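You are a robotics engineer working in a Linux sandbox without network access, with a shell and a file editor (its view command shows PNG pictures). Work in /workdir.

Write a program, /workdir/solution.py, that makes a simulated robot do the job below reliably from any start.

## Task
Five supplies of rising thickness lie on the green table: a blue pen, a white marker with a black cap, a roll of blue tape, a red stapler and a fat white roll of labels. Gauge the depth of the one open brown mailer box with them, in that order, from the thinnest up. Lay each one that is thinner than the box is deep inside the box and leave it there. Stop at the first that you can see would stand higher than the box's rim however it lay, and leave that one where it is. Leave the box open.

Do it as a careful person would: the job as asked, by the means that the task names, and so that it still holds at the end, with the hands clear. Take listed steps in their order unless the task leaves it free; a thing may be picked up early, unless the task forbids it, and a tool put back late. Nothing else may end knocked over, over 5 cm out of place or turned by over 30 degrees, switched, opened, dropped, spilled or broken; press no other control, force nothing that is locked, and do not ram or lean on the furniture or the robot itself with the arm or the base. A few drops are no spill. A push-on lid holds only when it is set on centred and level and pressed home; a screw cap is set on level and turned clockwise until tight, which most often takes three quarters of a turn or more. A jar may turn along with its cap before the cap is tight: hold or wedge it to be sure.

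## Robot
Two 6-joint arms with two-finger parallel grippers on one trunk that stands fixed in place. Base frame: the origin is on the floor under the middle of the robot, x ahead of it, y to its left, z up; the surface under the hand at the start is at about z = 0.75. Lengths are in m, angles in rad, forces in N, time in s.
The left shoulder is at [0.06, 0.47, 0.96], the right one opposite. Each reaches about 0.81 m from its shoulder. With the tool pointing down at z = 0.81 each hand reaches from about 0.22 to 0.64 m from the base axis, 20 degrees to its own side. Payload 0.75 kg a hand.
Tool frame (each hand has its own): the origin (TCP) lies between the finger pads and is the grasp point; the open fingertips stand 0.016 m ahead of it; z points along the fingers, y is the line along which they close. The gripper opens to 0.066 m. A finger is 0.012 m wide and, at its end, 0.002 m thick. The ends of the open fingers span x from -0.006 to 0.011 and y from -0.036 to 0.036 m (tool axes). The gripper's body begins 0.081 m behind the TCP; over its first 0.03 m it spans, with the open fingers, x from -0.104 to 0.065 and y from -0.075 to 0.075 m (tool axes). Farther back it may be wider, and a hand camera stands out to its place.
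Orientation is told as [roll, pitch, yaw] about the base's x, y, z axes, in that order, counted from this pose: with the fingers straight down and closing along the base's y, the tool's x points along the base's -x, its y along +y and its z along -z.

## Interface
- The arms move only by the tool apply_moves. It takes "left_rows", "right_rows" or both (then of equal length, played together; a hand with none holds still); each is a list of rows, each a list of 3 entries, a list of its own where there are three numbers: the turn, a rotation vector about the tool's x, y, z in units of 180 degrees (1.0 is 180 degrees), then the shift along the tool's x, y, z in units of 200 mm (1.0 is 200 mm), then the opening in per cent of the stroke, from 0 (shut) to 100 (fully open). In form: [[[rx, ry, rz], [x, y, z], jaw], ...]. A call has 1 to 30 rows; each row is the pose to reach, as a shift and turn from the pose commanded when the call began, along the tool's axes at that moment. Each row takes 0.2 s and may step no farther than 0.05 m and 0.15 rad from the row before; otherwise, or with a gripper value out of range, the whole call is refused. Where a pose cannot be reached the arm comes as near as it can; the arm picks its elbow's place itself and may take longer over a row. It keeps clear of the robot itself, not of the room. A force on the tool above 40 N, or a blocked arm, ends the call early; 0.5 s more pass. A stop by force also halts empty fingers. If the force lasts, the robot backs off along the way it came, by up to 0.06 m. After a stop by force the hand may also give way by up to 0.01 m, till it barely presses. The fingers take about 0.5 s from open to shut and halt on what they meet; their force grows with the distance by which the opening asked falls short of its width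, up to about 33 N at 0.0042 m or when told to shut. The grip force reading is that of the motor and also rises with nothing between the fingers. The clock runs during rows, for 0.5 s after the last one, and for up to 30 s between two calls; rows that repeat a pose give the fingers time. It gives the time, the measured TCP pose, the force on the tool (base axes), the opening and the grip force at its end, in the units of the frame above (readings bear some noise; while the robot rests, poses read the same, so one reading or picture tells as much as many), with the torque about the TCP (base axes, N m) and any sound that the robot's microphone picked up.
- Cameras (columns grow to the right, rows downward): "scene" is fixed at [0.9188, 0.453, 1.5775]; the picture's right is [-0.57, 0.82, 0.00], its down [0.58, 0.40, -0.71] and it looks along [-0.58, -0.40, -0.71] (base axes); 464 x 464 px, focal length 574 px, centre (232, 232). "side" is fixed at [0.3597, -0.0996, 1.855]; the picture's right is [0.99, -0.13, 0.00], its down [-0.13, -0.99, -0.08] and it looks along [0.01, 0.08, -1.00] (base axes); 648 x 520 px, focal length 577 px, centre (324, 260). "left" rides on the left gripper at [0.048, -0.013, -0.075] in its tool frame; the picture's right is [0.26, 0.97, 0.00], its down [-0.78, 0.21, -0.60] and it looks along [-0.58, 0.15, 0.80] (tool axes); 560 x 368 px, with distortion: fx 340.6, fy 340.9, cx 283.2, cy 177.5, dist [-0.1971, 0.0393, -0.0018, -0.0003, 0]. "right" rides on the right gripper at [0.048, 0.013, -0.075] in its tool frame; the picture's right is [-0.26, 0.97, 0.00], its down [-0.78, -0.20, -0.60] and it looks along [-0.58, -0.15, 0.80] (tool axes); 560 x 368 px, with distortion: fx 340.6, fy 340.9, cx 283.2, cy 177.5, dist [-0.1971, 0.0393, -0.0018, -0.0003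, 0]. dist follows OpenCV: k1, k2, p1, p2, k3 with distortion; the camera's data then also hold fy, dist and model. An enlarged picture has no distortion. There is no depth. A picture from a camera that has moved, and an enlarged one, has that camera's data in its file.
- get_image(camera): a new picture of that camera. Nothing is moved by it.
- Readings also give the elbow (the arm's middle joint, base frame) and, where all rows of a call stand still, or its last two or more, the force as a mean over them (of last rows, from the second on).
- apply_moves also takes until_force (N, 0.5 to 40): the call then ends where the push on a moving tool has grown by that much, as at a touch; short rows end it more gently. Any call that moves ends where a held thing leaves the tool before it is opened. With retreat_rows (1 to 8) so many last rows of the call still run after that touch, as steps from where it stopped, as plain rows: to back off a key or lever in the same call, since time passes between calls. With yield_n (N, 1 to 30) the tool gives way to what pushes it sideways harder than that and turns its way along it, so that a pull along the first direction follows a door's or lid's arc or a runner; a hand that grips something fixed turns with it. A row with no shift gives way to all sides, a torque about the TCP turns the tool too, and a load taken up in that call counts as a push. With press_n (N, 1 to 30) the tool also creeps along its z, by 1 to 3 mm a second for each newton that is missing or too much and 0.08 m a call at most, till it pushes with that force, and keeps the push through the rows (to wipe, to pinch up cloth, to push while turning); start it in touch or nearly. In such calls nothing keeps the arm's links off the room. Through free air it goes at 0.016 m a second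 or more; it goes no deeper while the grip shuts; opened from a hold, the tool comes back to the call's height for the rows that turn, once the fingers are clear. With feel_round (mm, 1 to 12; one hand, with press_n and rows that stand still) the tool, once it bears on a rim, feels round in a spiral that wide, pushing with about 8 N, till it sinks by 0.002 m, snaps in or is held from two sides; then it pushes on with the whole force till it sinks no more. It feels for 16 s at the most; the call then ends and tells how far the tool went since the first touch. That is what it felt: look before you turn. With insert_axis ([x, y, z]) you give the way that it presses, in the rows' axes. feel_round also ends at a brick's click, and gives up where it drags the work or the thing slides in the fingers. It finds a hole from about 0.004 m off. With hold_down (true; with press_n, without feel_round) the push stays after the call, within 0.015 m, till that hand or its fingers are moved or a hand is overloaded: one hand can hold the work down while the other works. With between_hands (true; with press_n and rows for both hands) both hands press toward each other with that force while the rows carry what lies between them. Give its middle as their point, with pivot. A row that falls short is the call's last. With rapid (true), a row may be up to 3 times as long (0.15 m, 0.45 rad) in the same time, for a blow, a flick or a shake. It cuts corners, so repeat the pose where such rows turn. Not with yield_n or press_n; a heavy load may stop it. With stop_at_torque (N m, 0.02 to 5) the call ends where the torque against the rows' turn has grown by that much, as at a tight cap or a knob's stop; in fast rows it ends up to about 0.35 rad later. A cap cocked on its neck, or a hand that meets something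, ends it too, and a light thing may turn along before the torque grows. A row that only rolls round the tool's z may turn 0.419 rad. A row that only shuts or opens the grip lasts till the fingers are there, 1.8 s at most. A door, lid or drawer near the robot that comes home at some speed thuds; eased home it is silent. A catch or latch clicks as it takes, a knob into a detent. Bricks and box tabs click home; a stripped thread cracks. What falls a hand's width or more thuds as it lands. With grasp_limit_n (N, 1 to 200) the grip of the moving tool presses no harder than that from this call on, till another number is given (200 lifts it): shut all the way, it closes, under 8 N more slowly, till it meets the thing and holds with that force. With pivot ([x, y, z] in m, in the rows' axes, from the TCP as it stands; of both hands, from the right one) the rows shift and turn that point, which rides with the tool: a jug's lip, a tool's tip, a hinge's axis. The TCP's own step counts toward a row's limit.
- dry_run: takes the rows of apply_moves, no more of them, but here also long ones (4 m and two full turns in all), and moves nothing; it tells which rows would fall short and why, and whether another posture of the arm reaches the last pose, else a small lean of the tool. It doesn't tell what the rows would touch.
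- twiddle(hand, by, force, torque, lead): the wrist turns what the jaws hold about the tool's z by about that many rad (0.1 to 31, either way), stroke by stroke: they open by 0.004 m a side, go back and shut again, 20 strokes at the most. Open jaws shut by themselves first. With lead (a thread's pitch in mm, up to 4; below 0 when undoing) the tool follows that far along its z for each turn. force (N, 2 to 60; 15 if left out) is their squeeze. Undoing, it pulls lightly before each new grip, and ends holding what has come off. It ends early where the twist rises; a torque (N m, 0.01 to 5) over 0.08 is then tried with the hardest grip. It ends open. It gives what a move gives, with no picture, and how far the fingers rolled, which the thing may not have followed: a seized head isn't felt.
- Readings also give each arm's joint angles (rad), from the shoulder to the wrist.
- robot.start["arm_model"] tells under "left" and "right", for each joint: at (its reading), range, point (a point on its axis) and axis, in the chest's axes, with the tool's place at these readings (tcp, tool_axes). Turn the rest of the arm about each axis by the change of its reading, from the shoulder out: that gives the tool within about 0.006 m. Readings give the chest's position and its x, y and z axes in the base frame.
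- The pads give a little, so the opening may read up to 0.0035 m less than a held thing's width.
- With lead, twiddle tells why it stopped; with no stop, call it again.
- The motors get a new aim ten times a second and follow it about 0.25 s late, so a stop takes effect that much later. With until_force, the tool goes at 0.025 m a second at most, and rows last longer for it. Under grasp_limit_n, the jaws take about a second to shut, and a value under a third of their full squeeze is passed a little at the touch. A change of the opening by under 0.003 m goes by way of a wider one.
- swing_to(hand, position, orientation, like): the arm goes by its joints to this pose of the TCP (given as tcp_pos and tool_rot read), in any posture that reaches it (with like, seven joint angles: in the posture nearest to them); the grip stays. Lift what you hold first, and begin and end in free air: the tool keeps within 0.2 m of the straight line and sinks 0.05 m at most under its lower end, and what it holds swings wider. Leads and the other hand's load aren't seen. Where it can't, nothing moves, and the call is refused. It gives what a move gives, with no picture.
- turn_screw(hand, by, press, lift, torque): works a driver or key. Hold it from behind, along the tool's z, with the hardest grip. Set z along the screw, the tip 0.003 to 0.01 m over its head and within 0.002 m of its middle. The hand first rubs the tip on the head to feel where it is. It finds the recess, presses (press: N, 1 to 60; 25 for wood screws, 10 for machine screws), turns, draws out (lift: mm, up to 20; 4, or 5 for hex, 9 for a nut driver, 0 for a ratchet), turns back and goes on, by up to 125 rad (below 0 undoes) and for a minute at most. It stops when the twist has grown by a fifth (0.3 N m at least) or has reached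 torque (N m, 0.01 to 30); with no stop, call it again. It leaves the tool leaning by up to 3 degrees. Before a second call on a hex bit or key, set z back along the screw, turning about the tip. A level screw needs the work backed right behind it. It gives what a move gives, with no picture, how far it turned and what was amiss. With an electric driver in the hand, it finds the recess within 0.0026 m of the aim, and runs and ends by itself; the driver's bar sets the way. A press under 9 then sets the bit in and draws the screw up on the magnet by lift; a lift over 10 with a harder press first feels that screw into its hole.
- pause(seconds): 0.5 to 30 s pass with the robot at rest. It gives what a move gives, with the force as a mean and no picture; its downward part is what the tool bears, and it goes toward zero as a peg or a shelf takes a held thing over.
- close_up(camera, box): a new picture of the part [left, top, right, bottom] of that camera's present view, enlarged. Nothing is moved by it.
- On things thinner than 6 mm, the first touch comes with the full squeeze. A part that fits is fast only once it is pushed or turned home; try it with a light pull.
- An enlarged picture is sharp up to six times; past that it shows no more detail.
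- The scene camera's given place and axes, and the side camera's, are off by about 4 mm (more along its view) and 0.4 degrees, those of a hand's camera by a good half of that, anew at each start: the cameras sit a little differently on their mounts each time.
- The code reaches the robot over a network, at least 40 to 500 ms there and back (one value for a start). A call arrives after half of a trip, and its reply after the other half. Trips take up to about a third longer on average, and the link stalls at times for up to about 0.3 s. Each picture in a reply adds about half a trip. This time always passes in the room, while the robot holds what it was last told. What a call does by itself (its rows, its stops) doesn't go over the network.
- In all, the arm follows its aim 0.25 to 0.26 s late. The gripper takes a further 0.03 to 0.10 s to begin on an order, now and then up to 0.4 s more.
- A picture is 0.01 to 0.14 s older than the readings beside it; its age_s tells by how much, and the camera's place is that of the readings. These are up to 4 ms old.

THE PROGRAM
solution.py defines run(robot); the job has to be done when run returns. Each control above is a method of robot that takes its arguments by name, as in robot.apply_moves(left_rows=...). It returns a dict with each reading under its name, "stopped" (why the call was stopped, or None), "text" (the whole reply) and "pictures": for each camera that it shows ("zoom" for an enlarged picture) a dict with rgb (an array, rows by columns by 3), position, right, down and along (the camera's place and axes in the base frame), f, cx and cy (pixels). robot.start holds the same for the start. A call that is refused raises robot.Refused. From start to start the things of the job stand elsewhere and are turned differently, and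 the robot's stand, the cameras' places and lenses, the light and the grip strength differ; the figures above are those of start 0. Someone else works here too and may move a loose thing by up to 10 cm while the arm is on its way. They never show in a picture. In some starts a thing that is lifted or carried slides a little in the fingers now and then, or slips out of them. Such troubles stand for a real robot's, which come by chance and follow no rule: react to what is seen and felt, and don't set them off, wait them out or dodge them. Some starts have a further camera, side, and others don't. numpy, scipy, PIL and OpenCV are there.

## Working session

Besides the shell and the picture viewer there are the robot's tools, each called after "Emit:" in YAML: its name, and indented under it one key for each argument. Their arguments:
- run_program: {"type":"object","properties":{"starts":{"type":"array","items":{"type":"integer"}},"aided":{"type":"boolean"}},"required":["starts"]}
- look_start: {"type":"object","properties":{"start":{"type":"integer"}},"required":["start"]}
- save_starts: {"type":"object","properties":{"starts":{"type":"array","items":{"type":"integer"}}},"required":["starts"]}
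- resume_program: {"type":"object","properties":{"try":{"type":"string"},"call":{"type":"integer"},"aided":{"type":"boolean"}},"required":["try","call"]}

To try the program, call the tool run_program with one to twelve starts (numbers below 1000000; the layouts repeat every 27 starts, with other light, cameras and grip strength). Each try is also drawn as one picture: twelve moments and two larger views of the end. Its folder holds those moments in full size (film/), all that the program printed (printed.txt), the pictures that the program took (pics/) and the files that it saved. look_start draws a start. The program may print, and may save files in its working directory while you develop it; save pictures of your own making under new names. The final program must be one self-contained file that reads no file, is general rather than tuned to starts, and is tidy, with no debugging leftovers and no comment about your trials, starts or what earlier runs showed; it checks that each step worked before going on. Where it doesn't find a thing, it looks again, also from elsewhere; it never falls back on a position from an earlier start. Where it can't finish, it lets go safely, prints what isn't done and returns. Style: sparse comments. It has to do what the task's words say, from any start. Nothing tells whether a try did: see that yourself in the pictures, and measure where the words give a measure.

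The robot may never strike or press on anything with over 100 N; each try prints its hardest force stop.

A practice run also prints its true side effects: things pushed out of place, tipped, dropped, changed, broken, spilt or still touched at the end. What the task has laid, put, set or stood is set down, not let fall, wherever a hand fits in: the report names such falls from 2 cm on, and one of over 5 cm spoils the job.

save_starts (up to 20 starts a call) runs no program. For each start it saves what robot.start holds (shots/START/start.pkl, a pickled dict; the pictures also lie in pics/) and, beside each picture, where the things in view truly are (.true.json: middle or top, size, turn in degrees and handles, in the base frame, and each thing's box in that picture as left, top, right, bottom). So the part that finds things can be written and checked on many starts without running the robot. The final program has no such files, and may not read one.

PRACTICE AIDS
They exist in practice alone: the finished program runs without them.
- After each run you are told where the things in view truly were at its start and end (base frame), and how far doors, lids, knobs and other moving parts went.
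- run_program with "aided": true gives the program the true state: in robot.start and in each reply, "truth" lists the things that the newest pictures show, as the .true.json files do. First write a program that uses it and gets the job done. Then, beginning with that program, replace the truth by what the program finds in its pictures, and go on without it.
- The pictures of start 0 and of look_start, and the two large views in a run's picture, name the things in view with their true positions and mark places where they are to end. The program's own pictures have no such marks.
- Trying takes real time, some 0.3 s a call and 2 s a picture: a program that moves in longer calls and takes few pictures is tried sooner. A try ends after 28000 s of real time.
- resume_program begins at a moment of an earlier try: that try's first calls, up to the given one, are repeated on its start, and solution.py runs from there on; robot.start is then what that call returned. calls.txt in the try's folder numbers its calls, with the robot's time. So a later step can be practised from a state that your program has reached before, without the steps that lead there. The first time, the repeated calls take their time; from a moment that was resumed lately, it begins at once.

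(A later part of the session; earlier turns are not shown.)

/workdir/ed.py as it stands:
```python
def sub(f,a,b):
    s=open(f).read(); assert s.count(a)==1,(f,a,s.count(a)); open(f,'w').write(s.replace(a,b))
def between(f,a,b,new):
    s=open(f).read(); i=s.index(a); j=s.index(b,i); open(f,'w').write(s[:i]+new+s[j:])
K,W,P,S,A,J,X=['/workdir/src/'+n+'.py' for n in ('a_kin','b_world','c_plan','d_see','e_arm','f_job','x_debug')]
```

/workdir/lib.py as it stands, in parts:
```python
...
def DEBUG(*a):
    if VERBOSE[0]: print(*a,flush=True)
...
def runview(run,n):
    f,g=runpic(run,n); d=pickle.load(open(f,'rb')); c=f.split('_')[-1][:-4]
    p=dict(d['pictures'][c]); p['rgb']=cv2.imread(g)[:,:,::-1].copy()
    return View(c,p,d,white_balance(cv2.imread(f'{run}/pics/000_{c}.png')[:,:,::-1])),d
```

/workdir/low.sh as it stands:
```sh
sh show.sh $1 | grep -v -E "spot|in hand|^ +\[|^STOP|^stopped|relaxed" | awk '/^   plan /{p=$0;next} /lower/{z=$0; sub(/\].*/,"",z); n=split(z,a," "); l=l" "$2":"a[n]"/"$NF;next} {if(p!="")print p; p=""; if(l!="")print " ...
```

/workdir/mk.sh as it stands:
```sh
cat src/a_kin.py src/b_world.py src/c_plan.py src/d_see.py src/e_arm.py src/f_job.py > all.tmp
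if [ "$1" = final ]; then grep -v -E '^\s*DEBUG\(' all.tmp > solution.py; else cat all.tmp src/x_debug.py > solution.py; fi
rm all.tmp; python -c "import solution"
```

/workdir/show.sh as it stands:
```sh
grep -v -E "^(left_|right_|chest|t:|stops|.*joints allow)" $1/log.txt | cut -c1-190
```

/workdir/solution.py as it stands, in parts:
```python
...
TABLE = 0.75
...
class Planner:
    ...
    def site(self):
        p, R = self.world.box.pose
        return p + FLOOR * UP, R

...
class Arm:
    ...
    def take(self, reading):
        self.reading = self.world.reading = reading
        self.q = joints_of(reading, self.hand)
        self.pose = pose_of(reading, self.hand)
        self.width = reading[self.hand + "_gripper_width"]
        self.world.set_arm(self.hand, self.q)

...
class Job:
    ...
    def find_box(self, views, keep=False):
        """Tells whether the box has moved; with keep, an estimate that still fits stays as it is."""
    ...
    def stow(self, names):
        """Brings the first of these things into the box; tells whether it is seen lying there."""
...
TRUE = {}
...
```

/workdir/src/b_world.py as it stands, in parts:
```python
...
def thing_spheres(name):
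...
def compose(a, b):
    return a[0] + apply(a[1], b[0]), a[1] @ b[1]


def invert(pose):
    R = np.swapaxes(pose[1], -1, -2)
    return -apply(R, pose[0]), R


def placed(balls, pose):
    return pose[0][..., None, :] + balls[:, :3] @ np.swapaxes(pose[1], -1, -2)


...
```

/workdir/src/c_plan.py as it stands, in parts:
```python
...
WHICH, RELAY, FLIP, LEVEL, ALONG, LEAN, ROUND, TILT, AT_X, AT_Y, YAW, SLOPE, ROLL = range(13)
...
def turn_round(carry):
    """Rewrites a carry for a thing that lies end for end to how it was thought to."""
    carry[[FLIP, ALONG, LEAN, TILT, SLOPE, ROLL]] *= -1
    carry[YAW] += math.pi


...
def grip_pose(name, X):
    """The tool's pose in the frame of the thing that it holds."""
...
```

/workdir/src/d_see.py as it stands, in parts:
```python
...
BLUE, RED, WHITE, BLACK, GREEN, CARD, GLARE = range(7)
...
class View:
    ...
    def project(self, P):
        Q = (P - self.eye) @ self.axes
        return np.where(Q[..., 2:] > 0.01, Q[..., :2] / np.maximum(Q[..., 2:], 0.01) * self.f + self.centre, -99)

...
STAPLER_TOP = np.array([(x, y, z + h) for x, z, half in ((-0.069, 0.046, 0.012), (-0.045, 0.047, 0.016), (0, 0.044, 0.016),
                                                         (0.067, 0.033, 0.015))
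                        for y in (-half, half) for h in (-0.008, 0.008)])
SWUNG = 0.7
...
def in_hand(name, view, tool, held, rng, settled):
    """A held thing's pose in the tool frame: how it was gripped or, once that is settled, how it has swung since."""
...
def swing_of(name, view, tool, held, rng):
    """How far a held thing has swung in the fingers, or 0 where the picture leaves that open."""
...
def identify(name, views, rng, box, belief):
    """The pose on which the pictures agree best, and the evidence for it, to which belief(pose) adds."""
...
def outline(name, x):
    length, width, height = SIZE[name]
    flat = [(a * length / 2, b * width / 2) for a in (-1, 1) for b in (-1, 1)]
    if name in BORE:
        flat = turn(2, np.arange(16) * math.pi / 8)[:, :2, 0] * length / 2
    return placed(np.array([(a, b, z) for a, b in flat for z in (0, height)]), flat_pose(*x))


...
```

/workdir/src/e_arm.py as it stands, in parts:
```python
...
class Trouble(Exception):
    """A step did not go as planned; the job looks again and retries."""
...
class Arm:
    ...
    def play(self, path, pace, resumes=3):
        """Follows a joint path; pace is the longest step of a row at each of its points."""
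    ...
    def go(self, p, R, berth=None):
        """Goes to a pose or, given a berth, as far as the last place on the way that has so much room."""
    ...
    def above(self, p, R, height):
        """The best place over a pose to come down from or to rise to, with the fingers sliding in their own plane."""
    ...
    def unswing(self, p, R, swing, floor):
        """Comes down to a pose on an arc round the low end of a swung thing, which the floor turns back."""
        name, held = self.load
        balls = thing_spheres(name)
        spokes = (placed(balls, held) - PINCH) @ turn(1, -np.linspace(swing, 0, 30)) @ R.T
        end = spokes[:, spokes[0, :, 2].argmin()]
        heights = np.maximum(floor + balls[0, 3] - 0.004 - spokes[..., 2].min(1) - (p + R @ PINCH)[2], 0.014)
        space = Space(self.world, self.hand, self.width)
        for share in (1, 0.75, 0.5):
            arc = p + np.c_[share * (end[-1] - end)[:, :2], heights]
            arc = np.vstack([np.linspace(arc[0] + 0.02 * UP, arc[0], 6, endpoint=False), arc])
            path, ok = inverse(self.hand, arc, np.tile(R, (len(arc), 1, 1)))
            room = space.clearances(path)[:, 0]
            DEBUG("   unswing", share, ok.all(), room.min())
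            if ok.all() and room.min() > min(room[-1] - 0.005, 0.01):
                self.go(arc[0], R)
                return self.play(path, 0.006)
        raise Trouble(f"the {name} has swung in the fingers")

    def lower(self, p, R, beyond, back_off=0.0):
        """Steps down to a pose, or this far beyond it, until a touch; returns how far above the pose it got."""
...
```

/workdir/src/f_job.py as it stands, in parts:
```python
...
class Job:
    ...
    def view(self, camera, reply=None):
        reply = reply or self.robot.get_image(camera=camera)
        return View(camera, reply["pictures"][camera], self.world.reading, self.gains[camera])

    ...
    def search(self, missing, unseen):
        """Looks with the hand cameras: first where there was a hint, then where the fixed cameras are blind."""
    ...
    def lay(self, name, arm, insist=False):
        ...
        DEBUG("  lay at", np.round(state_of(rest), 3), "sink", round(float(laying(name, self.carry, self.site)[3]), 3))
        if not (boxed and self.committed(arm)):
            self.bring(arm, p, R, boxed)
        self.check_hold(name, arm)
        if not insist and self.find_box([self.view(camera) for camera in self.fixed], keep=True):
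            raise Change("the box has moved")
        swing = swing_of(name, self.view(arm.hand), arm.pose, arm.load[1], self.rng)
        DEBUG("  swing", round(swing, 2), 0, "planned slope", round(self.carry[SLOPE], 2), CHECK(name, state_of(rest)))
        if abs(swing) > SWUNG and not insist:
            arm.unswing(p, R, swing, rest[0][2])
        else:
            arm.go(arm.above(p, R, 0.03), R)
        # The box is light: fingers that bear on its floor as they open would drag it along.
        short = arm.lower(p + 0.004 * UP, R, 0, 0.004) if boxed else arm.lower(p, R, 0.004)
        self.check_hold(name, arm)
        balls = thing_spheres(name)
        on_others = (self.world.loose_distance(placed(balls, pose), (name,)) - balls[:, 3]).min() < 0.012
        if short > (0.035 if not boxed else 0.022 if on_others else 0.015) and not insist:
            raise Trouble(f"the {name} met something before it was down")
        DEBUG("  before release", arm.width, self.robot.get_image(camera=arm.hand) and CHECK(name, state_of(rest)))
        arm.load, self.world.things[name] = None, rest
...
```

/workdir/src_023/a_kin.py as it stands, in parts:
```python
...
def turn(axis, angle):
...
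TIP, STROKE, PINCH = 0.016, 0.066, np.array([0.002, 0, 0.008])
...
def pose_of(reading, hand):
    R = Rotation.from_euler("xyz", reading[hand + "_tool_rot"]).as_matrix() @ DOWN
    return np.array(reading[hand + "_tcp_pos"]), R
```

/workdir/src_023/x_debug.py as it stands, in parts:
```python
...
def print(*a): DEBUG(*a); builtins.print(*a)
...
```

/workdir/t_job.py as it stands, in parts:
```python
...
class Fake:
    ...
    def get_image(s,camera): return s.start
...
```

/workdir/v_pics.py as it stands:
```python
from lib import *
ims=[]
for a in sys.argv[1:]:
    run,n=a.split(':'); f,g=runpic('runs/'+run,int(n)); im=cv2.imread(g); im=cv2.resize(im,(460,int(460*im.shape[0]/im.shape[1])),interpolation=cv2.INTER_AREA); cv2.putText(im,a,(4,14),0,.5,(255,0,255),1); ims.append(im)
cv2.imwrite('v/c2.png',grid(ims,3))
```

```bash
cd /workdir; sh low.sh runs/027_start63 | head -120
```

```text
box [ 0.69  -0.001 [ 95.8 112.2 0.0782 0.55 True | err [6. 4. -0.2 lid 112.2
The box is 78 mm deep: it takes the pen, marker, tape, stapler.
===== pen
go left room [   4.  127.   86. 1012. ends [  4. 124. len 576 s e [-0.24  2.14
go right room [  20.  127.   79. 1012. ends [20. 97. len 450 s e [-0.24  2.14
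box [ 0.689 -0.001 [ 95.9 112.2 0.0786 0.59 False | err [5. 4. -0.1 lid 112.2
   plan pen [ 0.251 -1.     0.041  0.    -0.05   0.322  0.    -0.009  0.118  0.009  0.904  0.582  0.254 16.72
go left room [  45.   39.   70. 1012. ends [124.  63. len 669 s e [0.66 1.5 
  follow pen [-14.   -6.3   3.   -0.1 0.54 0.54 | err [-10.  -9. 2 tilt 0 z [0.75, 0.76
   lower 14:13.8/5.2 11:10.8/4.7 8:6.4/5.9 5:4.7/7.4 2:4.6/11.2 -1:4.5/14.8
  width 0.0106 short 4.5
  lay at [0.677 0.093 2.741 0.753 sink 0.037
go left room [35. 40. 44. 23. ends [72. 41. len 882 s e [1.06 0.53
   TEXT 20 stopped in row 8 (left hand): the held thing left the tool; the commanded pose is now the measured one
Trying again: the left arm halted (stopped in row 8 (left hand): the held thing left the tool; the commanded pose is now the measured one).
go left room [  23.   77.   69. 1012. ends [ 23. 124. len 651 s e [-0.24  2.14
box [ 0.69  -0.001 [ 95.8 112.2 0.0786 0.59 False | err [6. 4. -0.2 lid 112.2
   plan pen [ 0.251 -1.     0.041  0.    -0.05   0.343  0.     0.004  0.095  0.04   0.545  0.563  0.146 16.39
go left room [  43.   39.   70. 1012. ends [124.  43. len 663 s e [0.6  1.63
  follow pen [-10.9  -3.7   3.6  -0.5 0.24 0.38 | err [-6. -7. 5 tilt 72 z [0.749, 0.763
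   lower 14:13.4/5.3 11:10.4/5.6 8:7.8/4.7 5:4.5/6.7 2:4.4/11.5 -1:4.3/13.9
  width 0.0087 short 4.3
  lay at [0.645 0.069 2.308 0.753 sink 0.037
go left room [30. 44. 40. 20. ends [47. 41. len 960 s e [1.06 0.53
   TEXT 40 stopped in row 1 (left hand): the held thing left the tool; the commanded pose is now the measured one
Trying again: the left arm halted (stopped in row 1 (left hand): the held thing left the tool; the commanded pose is now the measured one).
go left room [  30.   78.   70. 1012. ends [ 30. 124. len 627 s e [-0.24  2.14
box [ 0.689 -0.001 [ 95.8 112.2 0.0789 0.59 False | err [5. 4. -0.2 lid 112.2
   plan pen [ 0.251 -1.     0.041  0.    -0.05   0.388  0.    -0.018  0.095  0.034  0.521  0.563  0.084 15.83
go left room [  36.   39.   70. 1012. ends [124.  36. len 675 s e [0.6  1.64
  follow pen [-10.7  -5.6   2.8  -1.9 0.43 0.43 | err [-7. -9. 3 tilt 108 z [0.749, 0.763
   lower 14:12.2/4.1 11:8.6/4.2 8:6.8/5.5 5:4.1/5.9 2:3.6/9.6 -1:3.5/14.0
  width 0.0105 short 3.5
  lay at [0.654 0.07  2.247 0.753 sink 0.037
go left room [33. 40. 37. 20. ends [46. 40. len 1020 s e [1.09 0.48
   backstop 926 [0.06 0.27 0.99 [ 1.26  0.85  1.15 -2.06  1.53 -0.06 [ 49. 170. 103.  -6. 177. 105.
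go right room [  45.  143.  103. 1012. ends [97. 47. len 789 s e [0.83 1.28
go left room [ 21. 105.  26.  35. ends [39. 21. len 153 s e [1.09 0.48
box [ 0.689 -0.    [ 95.8 111.8 0.0785 0.46 False | err [5. 5. -0.2 lid 111.2
  swing -0.01 0 planned slope 0.56 | err [  9. -19. 2 tilt 83 z [0.828, 0.91
go left room [ 2. 35. 27. 36. ends [21.  2. len 240 s e [1.13 0.64
   lower 14:4.3/6.7 11:5./6.0 8:4.9/5.4
  before release 0.0089 | err [ 14. -10. 3 tilt 83 z [0.749, 0.832
  follow pen [  0.   -0.  -20.8  -2.9 0.0 0.0 | err [11. -4. -18 tilt 90 z [0.753, 0.765
go left room [   2.   87.   51. 1012. ends [  2. 124. len 1200 s e [-0.24  2.14
go right room [  49.  157.  103. 1012. ends [49. 97. len 789 s e [-0.24  2.14
box [ 0.69  -0.001 [ 95.8 111.9 0.0785 0.6 False | err [6. 4. -0.2 lid 111.3
===== marker
box [ 0.69  -0.001 [ 95.8 111.9 0.0786 0.6 False | err [6. 4. -0.2 lid 111.3
   plan marker [ 0.421  1.     0.849  0.    -0.045  0.167  0.    -0.25   0.09   0.058  0.494  0.623  0.184 16.74
   relay marker [-0.285  0.    -0.063  0.     0.001  0.086  0.    -0.    -0.049 -0.014  0.965  0.     0.    0.0
go right room [  31.   40.   85. 1012. ends [97. 31. len 714 s e [0.71 1.34
  follow marker [  5.7 -25.3  33.    0.3 -0.05 0.22 | err [  -1. -101. 40 tilt 36 z [0.745, 0.772
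Trying again: the marker is not where it was seen.
go right room [  18.   74.   85. 1012. ends [18. 97. len 696 s e [-0.24  2.14
box [ 0.69  -0.001 [ 95.8 111.9 0.0786 0.59 False | err [6. 4. -0.2 lid 111.3
   plan marker [ 0.421  1.     0.849  0.    -0.045  0.167  0.    -0.25   0.09   0.058  0.494  0.623  0.184 16.69
   relay marker [-0.187  0.    -0.667  0.     0.002  0.253  0.    -0.     0.004 -0.005 -1.531  0.     0.    0.03
go right room [  44.   40.   86. 1012. ends [97. 44. len 813 s e [0.93 0.95
  follow marker [-2.5  9.9  6.5 -1.5 0.62 0.68 | err [3. 4. 5 tilt 36 z [0.745, 0.772
   lower 14:6.3/3.2 11:1.4/4.2 8:1.4/7.1 5:1.5/11.1
  width 0.0158 short 1.5
  lay at [ 0.363  0.013 -1.531  0.75  sink 0.0
go right room [25. 33. 70. 74. ends [45. 25. len 579 s e [0.63 1.31
box [ 0.691 -0.001 [ 95.9 111.9 0.0785 0.6 False | err [7. 4. -0.1 lid 111.3
  swing 0.19 0 planned slope 0.0 | err [-3. 32. 5 tilt 50 z [0.834, 0.88
go right room [ 25.  30.  77. 159. ends [25. 50. len 96 s e [0.78 1.27
   lower 14:9.2/5.1 11:8.3/5.1 8:5.8/6.3 5:4.7/7.3 2:1.7/7.2 -1:-0.9/6.6 -4:-2.9/7.5
  before release 0.0158 | err [-4.  4. 5 tilt 51 z [0.744, 0.772
  follow marker [ 5.5  2.7 -1.4  2.5 0.44 0.65 | err [2. 7. 4 tilt 54 z [0.744, 0.772
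go right room [  48.   20.   71. 1012. ends [50. 97. len 762 s e [-0.24  2.14
box [ 0.69  -0.001 [ 95.9 112.  0.0784 0.6 False | err [6. 4. -0.1 lid 111.3
   plan marker [ 0.421 -1.     0.849  0.    -0.045  0.192  0.    -0.059  0.09   0.057  0.475  0.617  0.164 16.19
go left room [  24.   38.   68. 1012. ends [124.  24. len 852 s e [0.93 0.93
  follow marker [-7.3 -4.5  3.4 -1.7 0.31 0.38 | err [-2. -7. 3 tilt 54 z [0.744, 0.772
   lower 14:12.3/6.3 11:8.5/5.1 8:5.9/4.7 5:2.8/4.4 2:0.2/7.1 -1:-0.1/10.8 -4:-0.2/13.2
  width 0.0156 short -0.2
  lay at [0.628 0.06  2.263 0.753 sink 0.037
go left room [29. 40. 37. 13. ends [36. 40. len 1548 s e [1.1  0.39
   backstop 937 [0.04 0.27 0.99 [ 1.24  0.61  1.49 -2.05  1.33 -0.23 [ 49. 173. 105.  -6. 177. 107.
go right room [  48.  155.  105. 1012. ends [97. 48. len 657 s e [0.59 1.6 
go left room [  7. 105.   6.  40. ends [40.  7. len 318 s e [1.1  0.39
box [ 0.69  -0.007 [ 95.8 111.8 0.0785 0.45 False | err [ 6. -2. -0.2 lid 111.0
  swing 0.0 0 planned slope 0.62 | err [11. -3. -5 tilt 76 z [0.803, 0.923
go left room [-3. 37.  7. 32. ends [ 7. -2. len 294 s e [1.15 0.53
   lower 14:16.3/7.0 11:15./6.7 8:14.1/8.8 5:5.1/6.8 2:3.8/7.2 -1:2.6/7.4 -4:-4.9/6.4
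  before release 0.0156 | err [14. -8. 4 tilt 64 z [0.747, 0.827
  follow marker [  6.1 -22.1  -1.3  -1.6 0.08 0.23 | err [ 18. -25. 0 tilt 36 z [0.748, 0.775
===== tape
go left room [  -1.   77.   31. 1012. ends [  0. 124. len 1218 s e [-0.24  2.14
go right room [  49.  157.  105. 1012. ends [49. 97. len 657 s e [-0.24  2.14
box [0.671 0.026 [101.3 108.4 0.0789 0.63 True | err [6. 4. 0.3 lid 107.7
   plan tape [ 0.937 -1.     0.778  0.171  0.    -0.443  4.461 -0.001  0.092  0.028  3.155 -0.357  0.28  8.15
go left room [  52.   40.  102. 1012. ends [124.  92. len 813 s e [0.25 2.24
  follow tape [ 3.3  1.2  0.  -1.3 0.8 0.8 | err [ 7. -2. 0 tilt 0 z [0.75, 0.775
   lower 14:13.7/5.6 11:10.7/5.9 8:8.2/6.8 5:5./6.1 2:1.8/6.1 -1:-1.1/6.1
  width 0.0175 short -1.1
  lay at [ 0.608  0.057 -1.464  0.753 sink 0.023
go left room [40. 37. 87. 45. ends [72. 40. len 645 s e [0.95 0.75
   backstop 967 [0.01 0.27 0.85 [ 1.28  0.5   1.4  -1.56  1.31 -0.12 [ 66. 177. 107.  11. 177. 109.
go right room [  66.  177.  107. 1012. ends [122.  66. len 543 s e [0.46 1.55
go left room [17. 82. 70. 59. ends [39. 17. len 165 s e [0.95 0.75
box [0.67  0.026 [101.2 108.4 0.079 0.48 False | err [5. 4. 0.2 lid 107.7
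  swing 0.01 0 planned slope -0.36 | err [11. -3. 0 tilt 25 z [0.831, 0.916
go left room [13. 25. 69. 54. ends [17. 13. len 216 s e [1.04 0.82
   lower 14:26.8/-6.1 11:17.2/8.3
  before release 0.0175 | err [10.  3. 0 tilt 25 z [0.76, 0.845
  follow tape [ -4.2 -20.1   0.    5.7 0.44 0.7 | err [  9. -10. 0 tilt 13 z [0.752, 0.804
===== stapler
go left room [  15.   69.   66. 1012. ends [15. 97. len 1182 s e [-0.24  2.14
go right room [  66.  177.  107. 1012. ends [ 66. 122. len 543 s e [-0.24  2.14
box [0.67  0.026 [101.3 108.4 0.0788 0.59 False | err [5. 4. 0.3 lid 107.8
   plan stapler [ 0.05   1.     0.855  0.23   0.    -0.397  0.    -0.15   0.111 -0.012 -2.684 -0.414  0.1   5.75
   relay stapler [-0.242  0.     0.406 -0.288  0.003  0.341  0.     0.    -0.044  0.008 -1.485  0.     0.    0.1
go right room [  48.   37.   85. 1012. ends [122.  64. len 702 s e [0.06 2.32
  follow stapler [  1.8 -18.2   5.5   6.2 0.52 0.56 | err [ 10. -25. 7 tilt 0 z [0.75, 0.782
   lower 14:14.2/6.1 11:10.7/6.2 8:7.6/7.2 5:4.9/7.1 2:2./7.1 -1:-1.9/7.2
  width 0.0374 short -1.9
  lay at [ 0.314  0.033 -1.485  0.75  sink 0.0
go right room [11. 22. 86. 50. ends [11. 64. len 507 s e [0.53 1.5 
```

```bash
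cd /workdir; ls shots | wc -l; for d in shots/*; do ls $d/pics | grep -q side || echo -n "$d "; done; echo; for d in runs/02[5-7]_*; do ls $d/pics | grep -q side || echo -n "$d "; done; echo; cat ed.py; sed -n 1,40p t_sil.py
```

```text
56


def sub(f,a,b):
    s=open(f).read(); assert s.count(a)==1,(f,a,s.count(a)); open(f,'w').write(s.replace(a,b))
def between(f,a,b,new):
    s=open(f).read(); i=s.index(a); j=s.index(b,i); open(f,'w').write(s[:i]+new+s[j:])
K,W,P,S,A,J,X=['/workdir/src/'+n+'.py' for n in ('a_kin','b_world','c_plan','d_see','e_arm','f_job','x_debug')]
from lib import *
import re
VERBOSE[0]=False
TOP=np.array([(x,y,z+h) for x,z,w in ((-0.069,0.046,.012),(-0.055,0.0465,.016),(-0.035,0.047,.016),(0,0.044,.016),(0.035,0.039,.016),(0.067,0.033,.014)) for y in (-w,w) for h in (-0.008,0.008)])
def overlap_score(view,poses):
    red=view.colour[RED][::4,::4]
    out=[]
    for P in placed(TOP,poses):
        P=P[(P-view.eye)@view.axes[:,2]>0.011]
        m=cv2.fillConvexPoly(np.zeros_like(red),cv2.convexHull((view.project(P)/4).round().astype(np.int32)),1)*view.frame[::4,::4]
        both=(m*red).sum(); out.append(both/(m.sum()+red.sum()-both+1))
    return np.array(out)
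ims=[]
for d in sorted(glob.glob('runs/01[4-9]*/log.txt')+glob.glob('runs/02*/log.txt')):
    run=d[:-8]; name=None
    for l in open(d):
        if l.startswith('====='): name=l.split()[1]
        if name!='stapler': continue
        m=re.search(r'(plan|relay) stapler \[(.*)\]',l)
        if m: X=np.array(m[2].split(),float)
        m=re.search(r'\[(\d+) (left|right) t=',l)
        if m: n,h=int(m[1]),m[2]
        m=re.search(r'swing (\S+) (\S+) planned slope (\S+).*tilt (\S+)',l)
        if m and len(X)==13:
            try: v,r=runview(run,n)
            except Exception as e: continue
            if abs(float(m[3])+X[SLOPE])<0.02 and abs(X[SLOPE])>0.03: turn_round(X)
            tool=pose_of(r,h); held=invert(grip_pose('stapler',X))
            G=np.stack(np.meshgrid(np.arange(-2,3)*.01,[-.008,0,.008],np.arange(-12,13)*.15),-1).reshape(-1,3)
            poses=compose(tool,compose((PINCH+G[:,[0,0,1]]*(1,0,1),turn(1,G[:,2])),(held[0]-PINCH,held[1])))
            s=overlap_score(v,poses); k=(s-(G[:,0]/.08)**2-(G[:,1]/.05)**2).argmax()
            tilt=math.degrees(math.acos(poses[1][k][2,2]))
            print(f'{run[5:]:12s}{n:4d} contour {m[1]:>5s} {m[2]:>5s} | sil {G[k,2]:5.2f} dx {G[k,0]*1e3:3.0f} dz {G[k,1]*1e3:2.0f} iou {s[k]:.2f} near0 {s[abs(G[:,2])<.4].max():.2f} tilt {tilt:3.0f} true {m[4]}')
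```

```bash
cd /workdir; cp -r src src_027; cat lib.py | head -50; python - <<'E'
from ed import *
between(S,'def swing_of(','def identify(','''def swing_of(name, view, tool, held, rng):
    """How far a held thing has swung in the fingers; 0 where that is unclear or too little to matter."""
    if name != "stapler":
        *_, swing, score = in_hand(name, view, tool, held, rng, True)
        return swing * (score > 0.15 and abs(swing) > SWUNG)
    # The stapler may be seen end-on and fill the picture, so its red area is compared instead of its outline.
    grid = np.meshgrid(np.arange(-2, 3) * 0.01, [-0.008, 0, 0.008], np.arange(-18, 19) * 0.1)
    slide, sag, swing = map(np.ravel, grid)
    poses = compose(tool, compose((PINCH + np.c_[slide, 0 * slide, sag], turn(1, swing)), (held[0] - PINCH, held[1])))
    red, shares = view.colour[RED][::4, ::4], []
    for P in placed(STAPLER_TOP, poses):
        pixels = view.project(P[(P - view.eye) @ view.axes[:, 2] > 0.011]) / 4
        top = cv2.fillConvexPoly(np.zeros_like(red), cv2.convexHull(pixels.round().astype(np.int32)), 1)
        top *= view.frame[::4, ::4]
        shares.append((top * red).sum() / (np.maximum(top, red).sum() + 1))
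    score = shares - (slide / 0.08) ** 2 - (sag / 0.05) ** 2 - 0.06 * np.minimum(abs(swing), 1)
    k = score.argmax()
    DEBUG("   in hand", round(swing[k], 2), "steep", round(math.acos(poses[1][k, 2, 2]), 2), round(score[k], 2))
    return swing[k] * (score[k] > 0.4 and abs(swing[k]) > 0.25 and poses[1][k, 2, 2] < math.cos(SWUNG))


''')
E
sh mk.sh
cat > t_sil2.py <<'E'
from lib import *
import re, solution
out=[]
solution.DEBUG=lambda *a: out.append(a)
for d in sorted(glob.glob('runs/01[4-9]*/log.txt')+glob.glob('runs/02*/log.txt')):
    run=d[:-8]; name=None; X=[]
    for l in open(d):
        if l.startswith('====='): name=l.split()[1]
        if name!='stapler': continue
        m=re.search(r'(plan|relay) stapler \[(.*)\]',l)
        if m: X=np.array(m[2].split(),float)
        m=re.search(r'\[(\d+) (left|right) t=',l)
        if m: n,h=int(m[1]),m[2]
        m=re.search(r'swing (\S+) (\S+) planned slope (\S+).*tilt (\S+)',l)
        if m and len(X)==13:
            try: v,r=runview(run,n)
            except Exception as e: continue
            if abs(float(m[3])+X[SLOPE])<0.02 and abs(X[SLOPE])>0.03: turn_round(X)
            tool=pose_of(r,h); held=invert(grip_pose('stapler',X))
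            s=solution.swing_of('stapler',v,tool,held,None)
            t=math.radians(float(m[4]))
            if s or t>0.65 or out[-1][3]>0.65: print(run[5:],n,'old',m[1],'new',round(s,2),*out[-1][1:],'slope',m[3],'true',round(t,2))
print(len(out))
E
python t_sil2.py
```

```text
from dev import *
import time
exec(''.join(open(f'/workdir/src/{n}.py').read() for n in ('a_kin','b_world','c_plan','d_see','e_arm','f_job')))
VERBOSE=[True]
def DEBUG(*a):
    if VERBOSE[0]: print(*a,flush=True)
def CHECK(*a): return ''
np.set_printoptions(precision=3,suppress=True,linewidth=200)
NAMES={'pen':'pen','marker':'marker pen','tape':'masking tape','stapler':'stapler','labels':'label roll'}
def views(s):
    d=start(s); return {c:View(c,p,d,white_balance(p['rgb'])) for c,p in d['pictures'].items()}
def truebox(s):
    T=truth(s);t=T['mailer box_top']; return Box(*t['top'][:2],math.radians(t['yaw']),math.radians(T.get('mailer box lid',{'now':112.2})['now']))
def drawfit(name,v,x,size=330,label='',cls=True):
    P,out=contour(name,v.eye,poses_of(x[None])); uv=v.project(P[0]); c=(uv.min(0)+uv.max(0))/2; h=max(np.ptp(uv,axis=0).max()*.7,25); k=size/2/h
    M=np.array([[k,0,size/2-k*c[0]],[0,k,size/2-k*c[1]]]); w=lambda im:cv2.warpAffine(im,M,(size,size),flags=cv2.INTER_LINEAR)
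    pal=np.array([(255,60,0),(0,0,255),(255,255,255),(200,0,200),(0,110,0),(0,90,130)],float)
    a=w((v.rgb[:,:,::-1]*(.6+.4*v.clear[...,None])).astype(np.uint8)); b=w(np.einsum('khw,kc->hwc',v.colour[:6],pal).clip(0,255).astype(np.uint8))
    for im in(a,b):
        for p in uv: cv2.circle(im,tuple(((p-c)*k+size/2).round().astype(int).tolist()),2,(0,255,255),-1)
    cv2.putText(a,label,(4,14),0,.5,(255,255,0),1)
    return [a,b] if cls else [a]
_truth=truth; _pool={}
def truth(s):
    if not _pool:
        for k in starts(): _pool.setdefault(k%27,{}).update(_truth(k))
    return {**_pool[s%27],**_truth(s)}
def drawbox(v,x,k=2,c=(255,0,0),im=None):
    if im is None: im=cv2.resize(v.rgb[:,:,::-1],None,fx=k,fy=k,interpolation=cv2.INTER_CUBIC)
    x=np.r_[x,0][:5]; P=box_points(x[None],BODY_EDGES[:,0],LID_EDGES[:,0])[0]; P=P[~Box(*x[:4]).hides(P,v.eye)]
    for p in v.project(P): cv2.circle(im,tuple(((p+.5)*k).round().astype(int).tolist()),2,c,-1)
    return im
def runpic(run,n):
    F=sorted(glob.glob(f'{run}/r*.pkl'))[1:]; P=[f for f in sorted(glob.glob(f'{run}/pics/*.png')) if '/000_' not in f]
    k=[int(os.path.basename(f)[1:4]) for f in F].index(n); assert F[k].split('_')[-1][:-4]==P[k].split('_')[-1][:-4]
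    return F[k],P[k]
def runview(run,n):
    f,g=runpic(run,n); d=pickle.load(open(f,'rb')); c=f.split('_')[-1][:-4]
    p=dict(d['pictures'][c]); p['rgb']=cv2.imread(g)[:,:,::-1].copy()
    return View(c,p,d,white_balance(cv2.imread(f'{run}/pics/000_{c}.png')[:,:,::-1])),d
023_start36 314 old 0.66 new 1.1 1.1 steep 1.7 0.62 slope 0.6 true 1.76
024_start36 260 old -0.45 new 1.8 1.8 steep 1.81 0.44 slope 0.0 true 0.12
024_start36 293 old 0.15 new 0.0 0.1 steep 0.7 0.81 slope 0.6 true 0.56
027_start74 241 old 0.6 new 0.7 0.7 steep 1.01 0.62 slope 0.31 true 1.19
027_start74 247 old 0.6 new 0.6 0.6 steep 0.93 0.61 slope 0.31 true 1.12
027_start74 253 old 0.6 new 0.5 0.5 steep 0.85 0.61 slope 0.31 true 1.08
027_start74 259 old 0.45 new 0.6 0.6 steep 0.94 0.56 slope 0.31 true 1.06
027_start74 265 old 0.45 new 0.4 0.4 steep 0.74 0.59 slope 0.31 true 0.99
027_start74 271 old 0.6 new 0.6 0.6 steep 0.93 0.57 slope 0.53 true 0.94
027_start74 277 old 0.45 new 0.5 0.5 steep 1.05 0.64 slope 0.19 true 1.1
027_start74 283 old 0.3 new 0.0 0.4 steep 0.64 0.64 slope 0.54 true 0.73
027_start74 293 old 0.45 new 0.5 0.5 steep 1.05 0.58 slope 0.2 true 1.03
65
```

```bash
cd /workdir; python v_pics.py runs/024_start36:260 runs/027_start74:241 runs/027_start74:283; grep -n -B12 -A3 "^  swing -0.45" runs/024_start36/log.txt | cut -c1-170
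```

```text
358-   lower -1 pos [ 2.2 -0.2 -1.2] [-2.3, -0.5, 7.2]
359-   relaxed [ 4.2 -0.7 -1.6] [-8.4, -4.5, 3.4]
360-  width 0.0372 short -1.2
361-      [255 right t=615 cpu=132]
362-   in hand [-12.6    1.44  -1.59  -0.01  -0.04] [ 0.07  0.14  0.17  0.17  0.18  0.18  0.18  0.16  0.18  0.1   0.05 -0.03 -0.05 -0.09 -0.11]
363-  lay at [0.322 0.1   1.153 0.75 ] sink 0.0
364-go right room [14. 28. 86. 47.] ends [14. 56.] len 696 s e [0.72 1.19]
365-      [258 side t=621 cpu=133]
366-      [259 scene t=621 cpu=133]
367-box [ 0.687 -0.008] [ 96.6 112.1] 0.0797 0.63 False | err [ 3. -0.] -0.4 lid 112.2
368-      [260 right t=621 cpu=133]
369-   in hand -0.45 0.51
370:  swing -0.45 0 planned slope 0.0 | err [-4. -2.] -175 tilt 7 z [0.808, 0.847]
371-go right room [ 56.  35. 112. 127.] ends [56. 58.] len 72 s e [0.83 1.24]
372-   TEXT 262 heard: thud
373-   lower 14 pos [-1.3  7.4 28.3] [-5.4, -10.0, 15.5]Traceback (most recent call last):
  File "/workdir/v_pics.py", line 4, in <module>
    run,n=a.split(':'); f,g=runpic('runs/'+run,int(n)); im=cv2.imread(g); im=cv2.resize(im,(460,int(460*im.shape[0]/im.shape[1])),interpolation=cv2.INTER_AREA); cv2.putText(im,a,(4,14),0,.5,(255,0,255),1); ims.append(im)
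                            ~~~~~~^^^^^^^^^^^^^^^^^^^^
  File "/workdir/lib.py", line 35, in runpic
    k=[int(os.path.basename(f)[1:4]) for f in F].index(n); assert F[k].split('_')[-1][:-4]==P[k].split('_')[-1][:-4]
ValueError: 260 is not in list
```

View /workdir/v/c2.png

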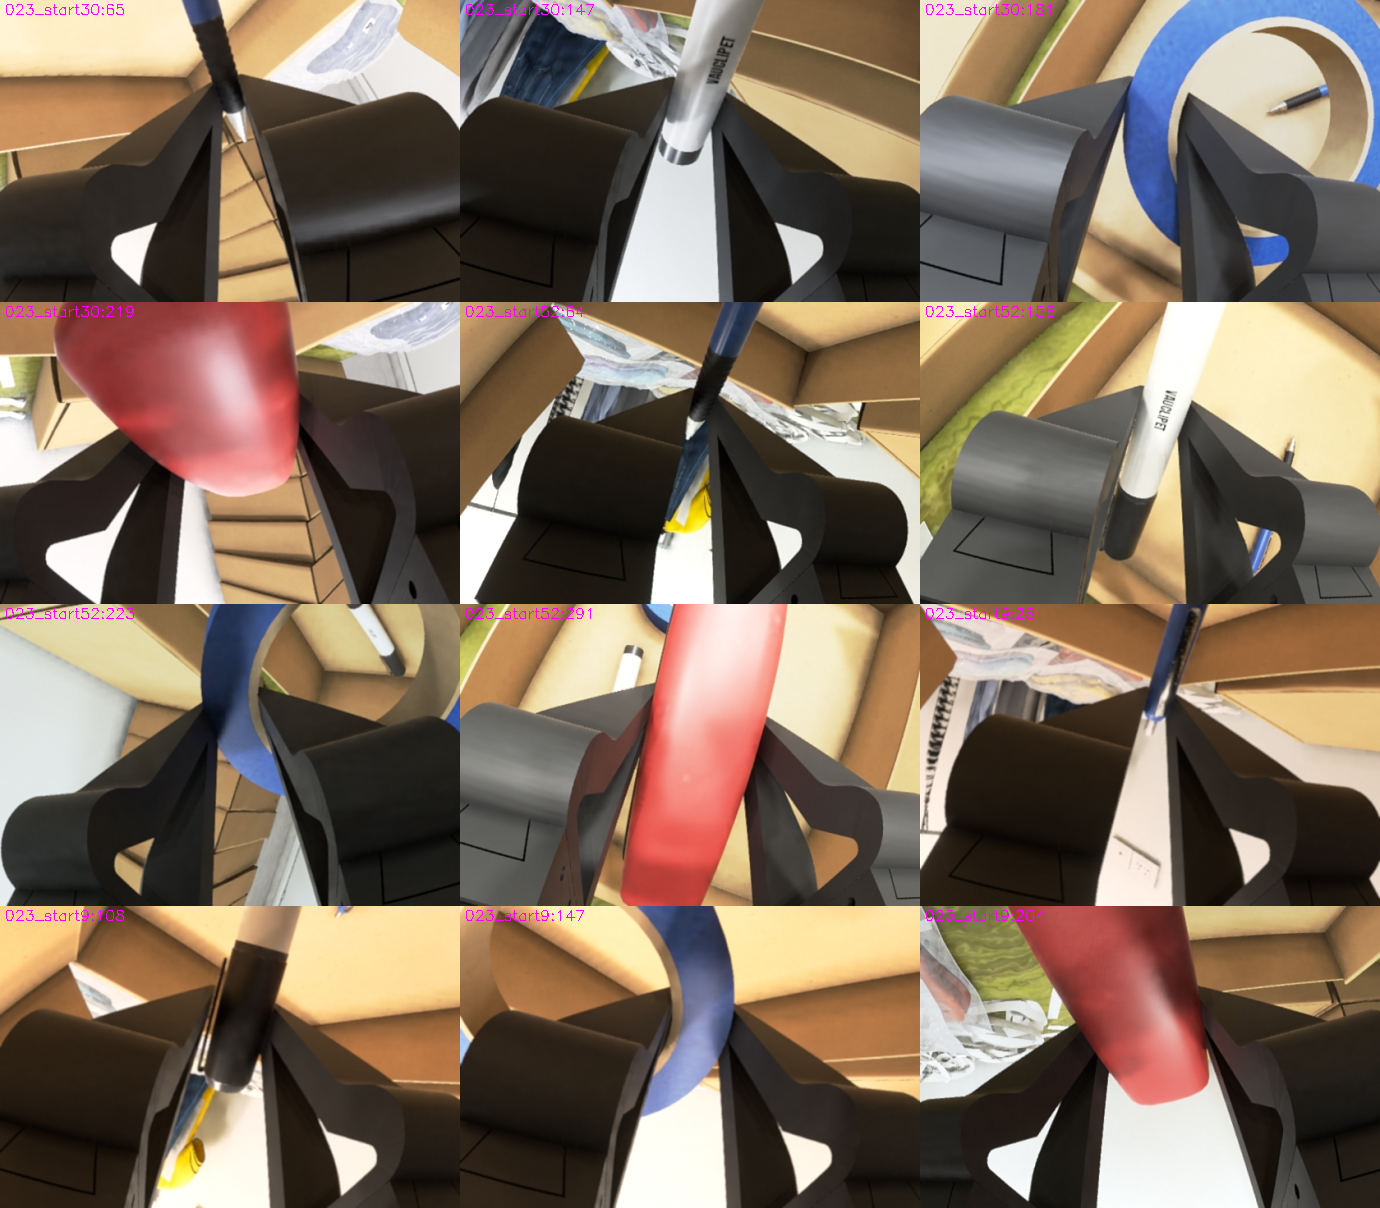

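```bash
cd /workdir; python - <<'E'
from ed import *
sub(S,'score[k] > 0.4 and','score[k] > 0.48 and')
sub(A,'''        """Comes down to a pose on an arc round the low end of a swung thing, which the floor turns back."""
        name, held = self.load
        balls = thing_spheres(name)
        spokes = (placed(balls, held) - PINCH) @ turn(1, -np.linspace(swing, 0, 30)) @ R.T
''','''        """Comes down on an arc round the low end of a swung thing, which the floor turns back, if there is room."""
        name, held = self.load
        balls = thing_spheres(name)
        spokes = (placed(balls, held) - PINCH) @ turn(1, -np.linspace(swing + math.copysign(0.15, swing), 0, 30)) @ R.T
''')
sub(A,'''                return self.play(path, 0.006)
        raise Trouble(f"the {name} has swung in the fingers")
''','''                self.play(path, 0.006)
                return True
        return False
''')
sub(J,'''        if abs(swing) > SWUNG and not insist:
            arm.unswing(p, R, swing, rest[0][2])
        else:
            arm.go(arm.above(p, R, 0.03), R)
''','''        if not (swing and arm.unswing(p, R, swing, rest[0][2])):
            if abs(swing) > SWUNG and not insist:
                raise Trouble(f"the {name} has swung in the fingers")
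            arm.go(arm.above(p, R, 0.03), R)
''')
E
sh mk.sh
```

```text
(no output)
```

Emit:
run_program:
  starts: [74]
  aided: true

```text
start 74: the program ran to its end; ended at 531 s after 225 calls; force stops 0; side effects: none; picture: runs/028_start74/film.png
truly, at the start (base frame, m): pen middle [0.307, 0.162, 0.755], turned -68.0 degrees; mailer box top [0.65, 0.023, 0.753], turned 100.0 degrees; marker pen middle [0.243, -0.106, 0.759], turned -71.0 degrees; masking tape middle [0.368, 0.458, 0.762], turned -24.0 degrees; stapler middle [0.368, -0.229, 0.766], turned 137.0 degrees; dust flap middle [0.447, 0.156, 0.981], turned to 0.0 degrees (shut 0.0, open 60.0); mailer box lid middle [0.446, -0.014, 0.97], turned to 112.2 degrees (shut 0.0, open 112.0); front flap middle [0.379, -0.027, 1.148], turned to 90.0 degrees (shut 0.0, open 90.0); dust flap middle [0.508, -0.173, 0.981], turned to 0.0 degrees (shut 0.0, open 60.0); stapler arm middle [0.367, -0.228, 0.791], turned to -0.0 degrees (shut 0.0, open 9.0); label roll middle [0.32, -0.358, 0.803], turned -90.0 degrees; bagged navy top middle [0.617, 0.477, 0.782], turned -88.0 degrees; mailer box middle [0.649, 0.023, 0.792], turned 100.0 degrees; bagged checked shirt middle [0.672, 0.491, 0.763], turned -89.0 degrees
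truly, at the end (base frame, m): pen middle [0.592, 0.065, 0.758], turned -58.0 degrees; mailer box top [0.65, 0.023, 0.753], turned 100.0 degrees; marker pen middle [0.583, 0.035, 0.762], turned -53.0 degrees; masking tape middle [0.71, 0.118, 0.765], turned 144.0 degrees; stapler middle [0.629, 0.099, 0.769], turned -65.0 degrees; label roll middle [0.32, -0.358, 0.803], turned -90.0 degrees; dust flap middle [0.446, 0.156, 0.981], turned to 0.2 degrees (shut 0.0, open 60.0); front flap middle [0.377, -0.027, 1.147], turned to 90.0 degrees (shut 0.0, open 90.0); mailer box lid middle [0.445, -0.015, 0.97], turned to 112.6 degrees (shut 0.0, open 112.0)
truly, parts that move: dust flap turns from 0 (shut) to 60 (open) degrees: 0 at the start, 0 to 0.1 on the way, 0.1 at the end; mailer box lid turns from 0 (shut) to 112 (open) degrees: 112.2 at the start, 112.2 to 112.6 on the way, 112.6 at the end; front flap turns from 0 (shut) to 90 (open) degrees: 90 at the start, 0 to 90 on the way, 90 at the end; dust flap turns from 0 (shut) to 60 (open) degrees: 0 at the start, 0 to 0.2 on the way, 0.2 at the end; stapler arm turns from 0 (shut) to 9 (open) degrees: -0 at the start, -0 to -0 on the way, -0 at the end; dust flap turns from 0 (shut) to 60 (open) degrees: 0 at the start, 0 to 0.2 on the way, 0.2 at the end; front flap turns from 0 (shut) to 90 (open) degrees: 0 at the start, 0 to 0 on the way, 0 at the end; front flap turns from 0 (shut) to 90 (open) degrees: 90 at the start, 90 to 90 on the way, 90 at the end
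The box is 80 mm deep: it takes the pen, marker, tape, stapler.
Trying again: the right arm halted (stopped in row 6 (right hand): the held thing left the tool; the commanded pose is now the measured one).
Done.
```

```bash
cd /workdir; sh low.sh runs/028_start74 | tail -22
```

```text
go right room [  51.   22.   70. 1012. ends [66. 97. len 624 s e [-0.24  2.14
box [0.652 0.021 [100.5 112.3 0.0797 0.56 False | err [ 2. -2. 0.5 lid 112.3
   plan stapler [ 0.321 -0.27   0.118  0.674 -0.01  -0.789  0.    -0.007  0.107  0.019 -2.835  0.197 -0.058 5.12
go left room [  41.   39.   93. 1012. ends [124.  41. len 672 s e [0.65 1.53
  follow stapler [-1.8 -0.2 -1.2  3.5 0.43 0.74 | err [-3. -6. -1 tilt 0 z [0.75, 0.782
   lower 14:10.8/5.7 11:9.9/5.3 8:4.6/5.5 5:2.2/7.1 2:-0.6/6.2
  width 0.0356 short -0.6
  lay at [ 0.63   0.085 -1.093  0.753 sink 0.014
go left room [32. 40. 44. 52. ends [48. 40. len 831 s e [0.87 0.81
   backstop 1042 [-0.1   0.27  0.93 [ 1.21  0.29  1.91 -1.84  1.42 -0.02 [ 48. 153. 105.  -7. 169. 107.
go right room [  39.  118.  105. 1012. ends [97. 39. len 492 s e [0.28 2.03
go left room [19. 92. 80. 17. ends [40. 19. len 63 s e [0.87 0.81
box [0.652 0.021 [100.4 112.3 0.0795 0.48 False | err [ 2. -2. 0.4 lid 112.3
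  swing 0.0 0 planned slope 0.2 | err [ 11. -36. 3 tilt 22 z [0.829, 0.916
go left room [19. 37. 52. 17. ends [19. 26. len 159 s e [1.07 0.66
   lower 14:10.5/4.1 11:10.2/4.3 8:9.8/6.2
  before release 0.0351 | err [-4. -5. 2 tilt 20 z [0.759, 0.843
  follow stapler [ 1.1  8.8 -2.6  5.6 0.45 0.74 | err [ 2. -5. -0 tilt 0 z [0.753, 0.785
go left room [  31.   52.   45. 1012. ends [ 31. 124. len 1167 s e [-0.24  2.14
go right room [  48.  169.  105. 1012. ends [48. 97. len 492 s e [-0.24  2.14
box [0.652 0.021 [100.4 112.5 0.0797 0.55 False | err [ 2. -2. 0.4 lid 112.6
Done.
```

```bash
cd /workdir; cat > src/x_swing.py <<'E'

_approach, _bring = Job.approach, Job.bring
def approach(self, name, arm, height):
    p, R = _approach(self, name, arm, height)
    if self.site[0][2] > TABLE:
        s = 1 if int(self.world.box.state[0] * 1e5) % 2 else -1
        p = p + s * 0.012 * self.world.things[name][1][:, 0]
    return p, R
def bring(self, arm, p, R, boxed):
    _bring(self, arm, p, R, boxed)
    if boxed and not getattr(self, 'loosened', 0):
        self.loosened = 1
        for lim in (9, 7, 5.5, 4.5, 3.5, 3):
            for l, n in ((lim, 3), (200, 2)):
                arm.take(self.robot.apply_moves(**{arm.hand + '_rows': [[[0, 0, 0], [0, 0, 0], 0]] * n}, grasp_limit_n=l))
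            self.robot.get_image(camera=arm.hand)
            DEBUG('  loosened', lim, arm.width, TRUE['stapler'].get('tilt'))
            if TRUE['stapler'].get('tilt') > 50 or arm.width < 0.02: break
Job.approach, Job.bring = approach, bring
def work(self):
    self.find_box([self.view(camera, self.robot.start) for camera in self.gains])
    DEBUG('===== stapler')
    return [] if self.stow(['stapler']) else ['stapler']
Job.work = work
E
sh mk.sh; cat src/x_swing.py >> solution.py
```

```text
(no output)
```

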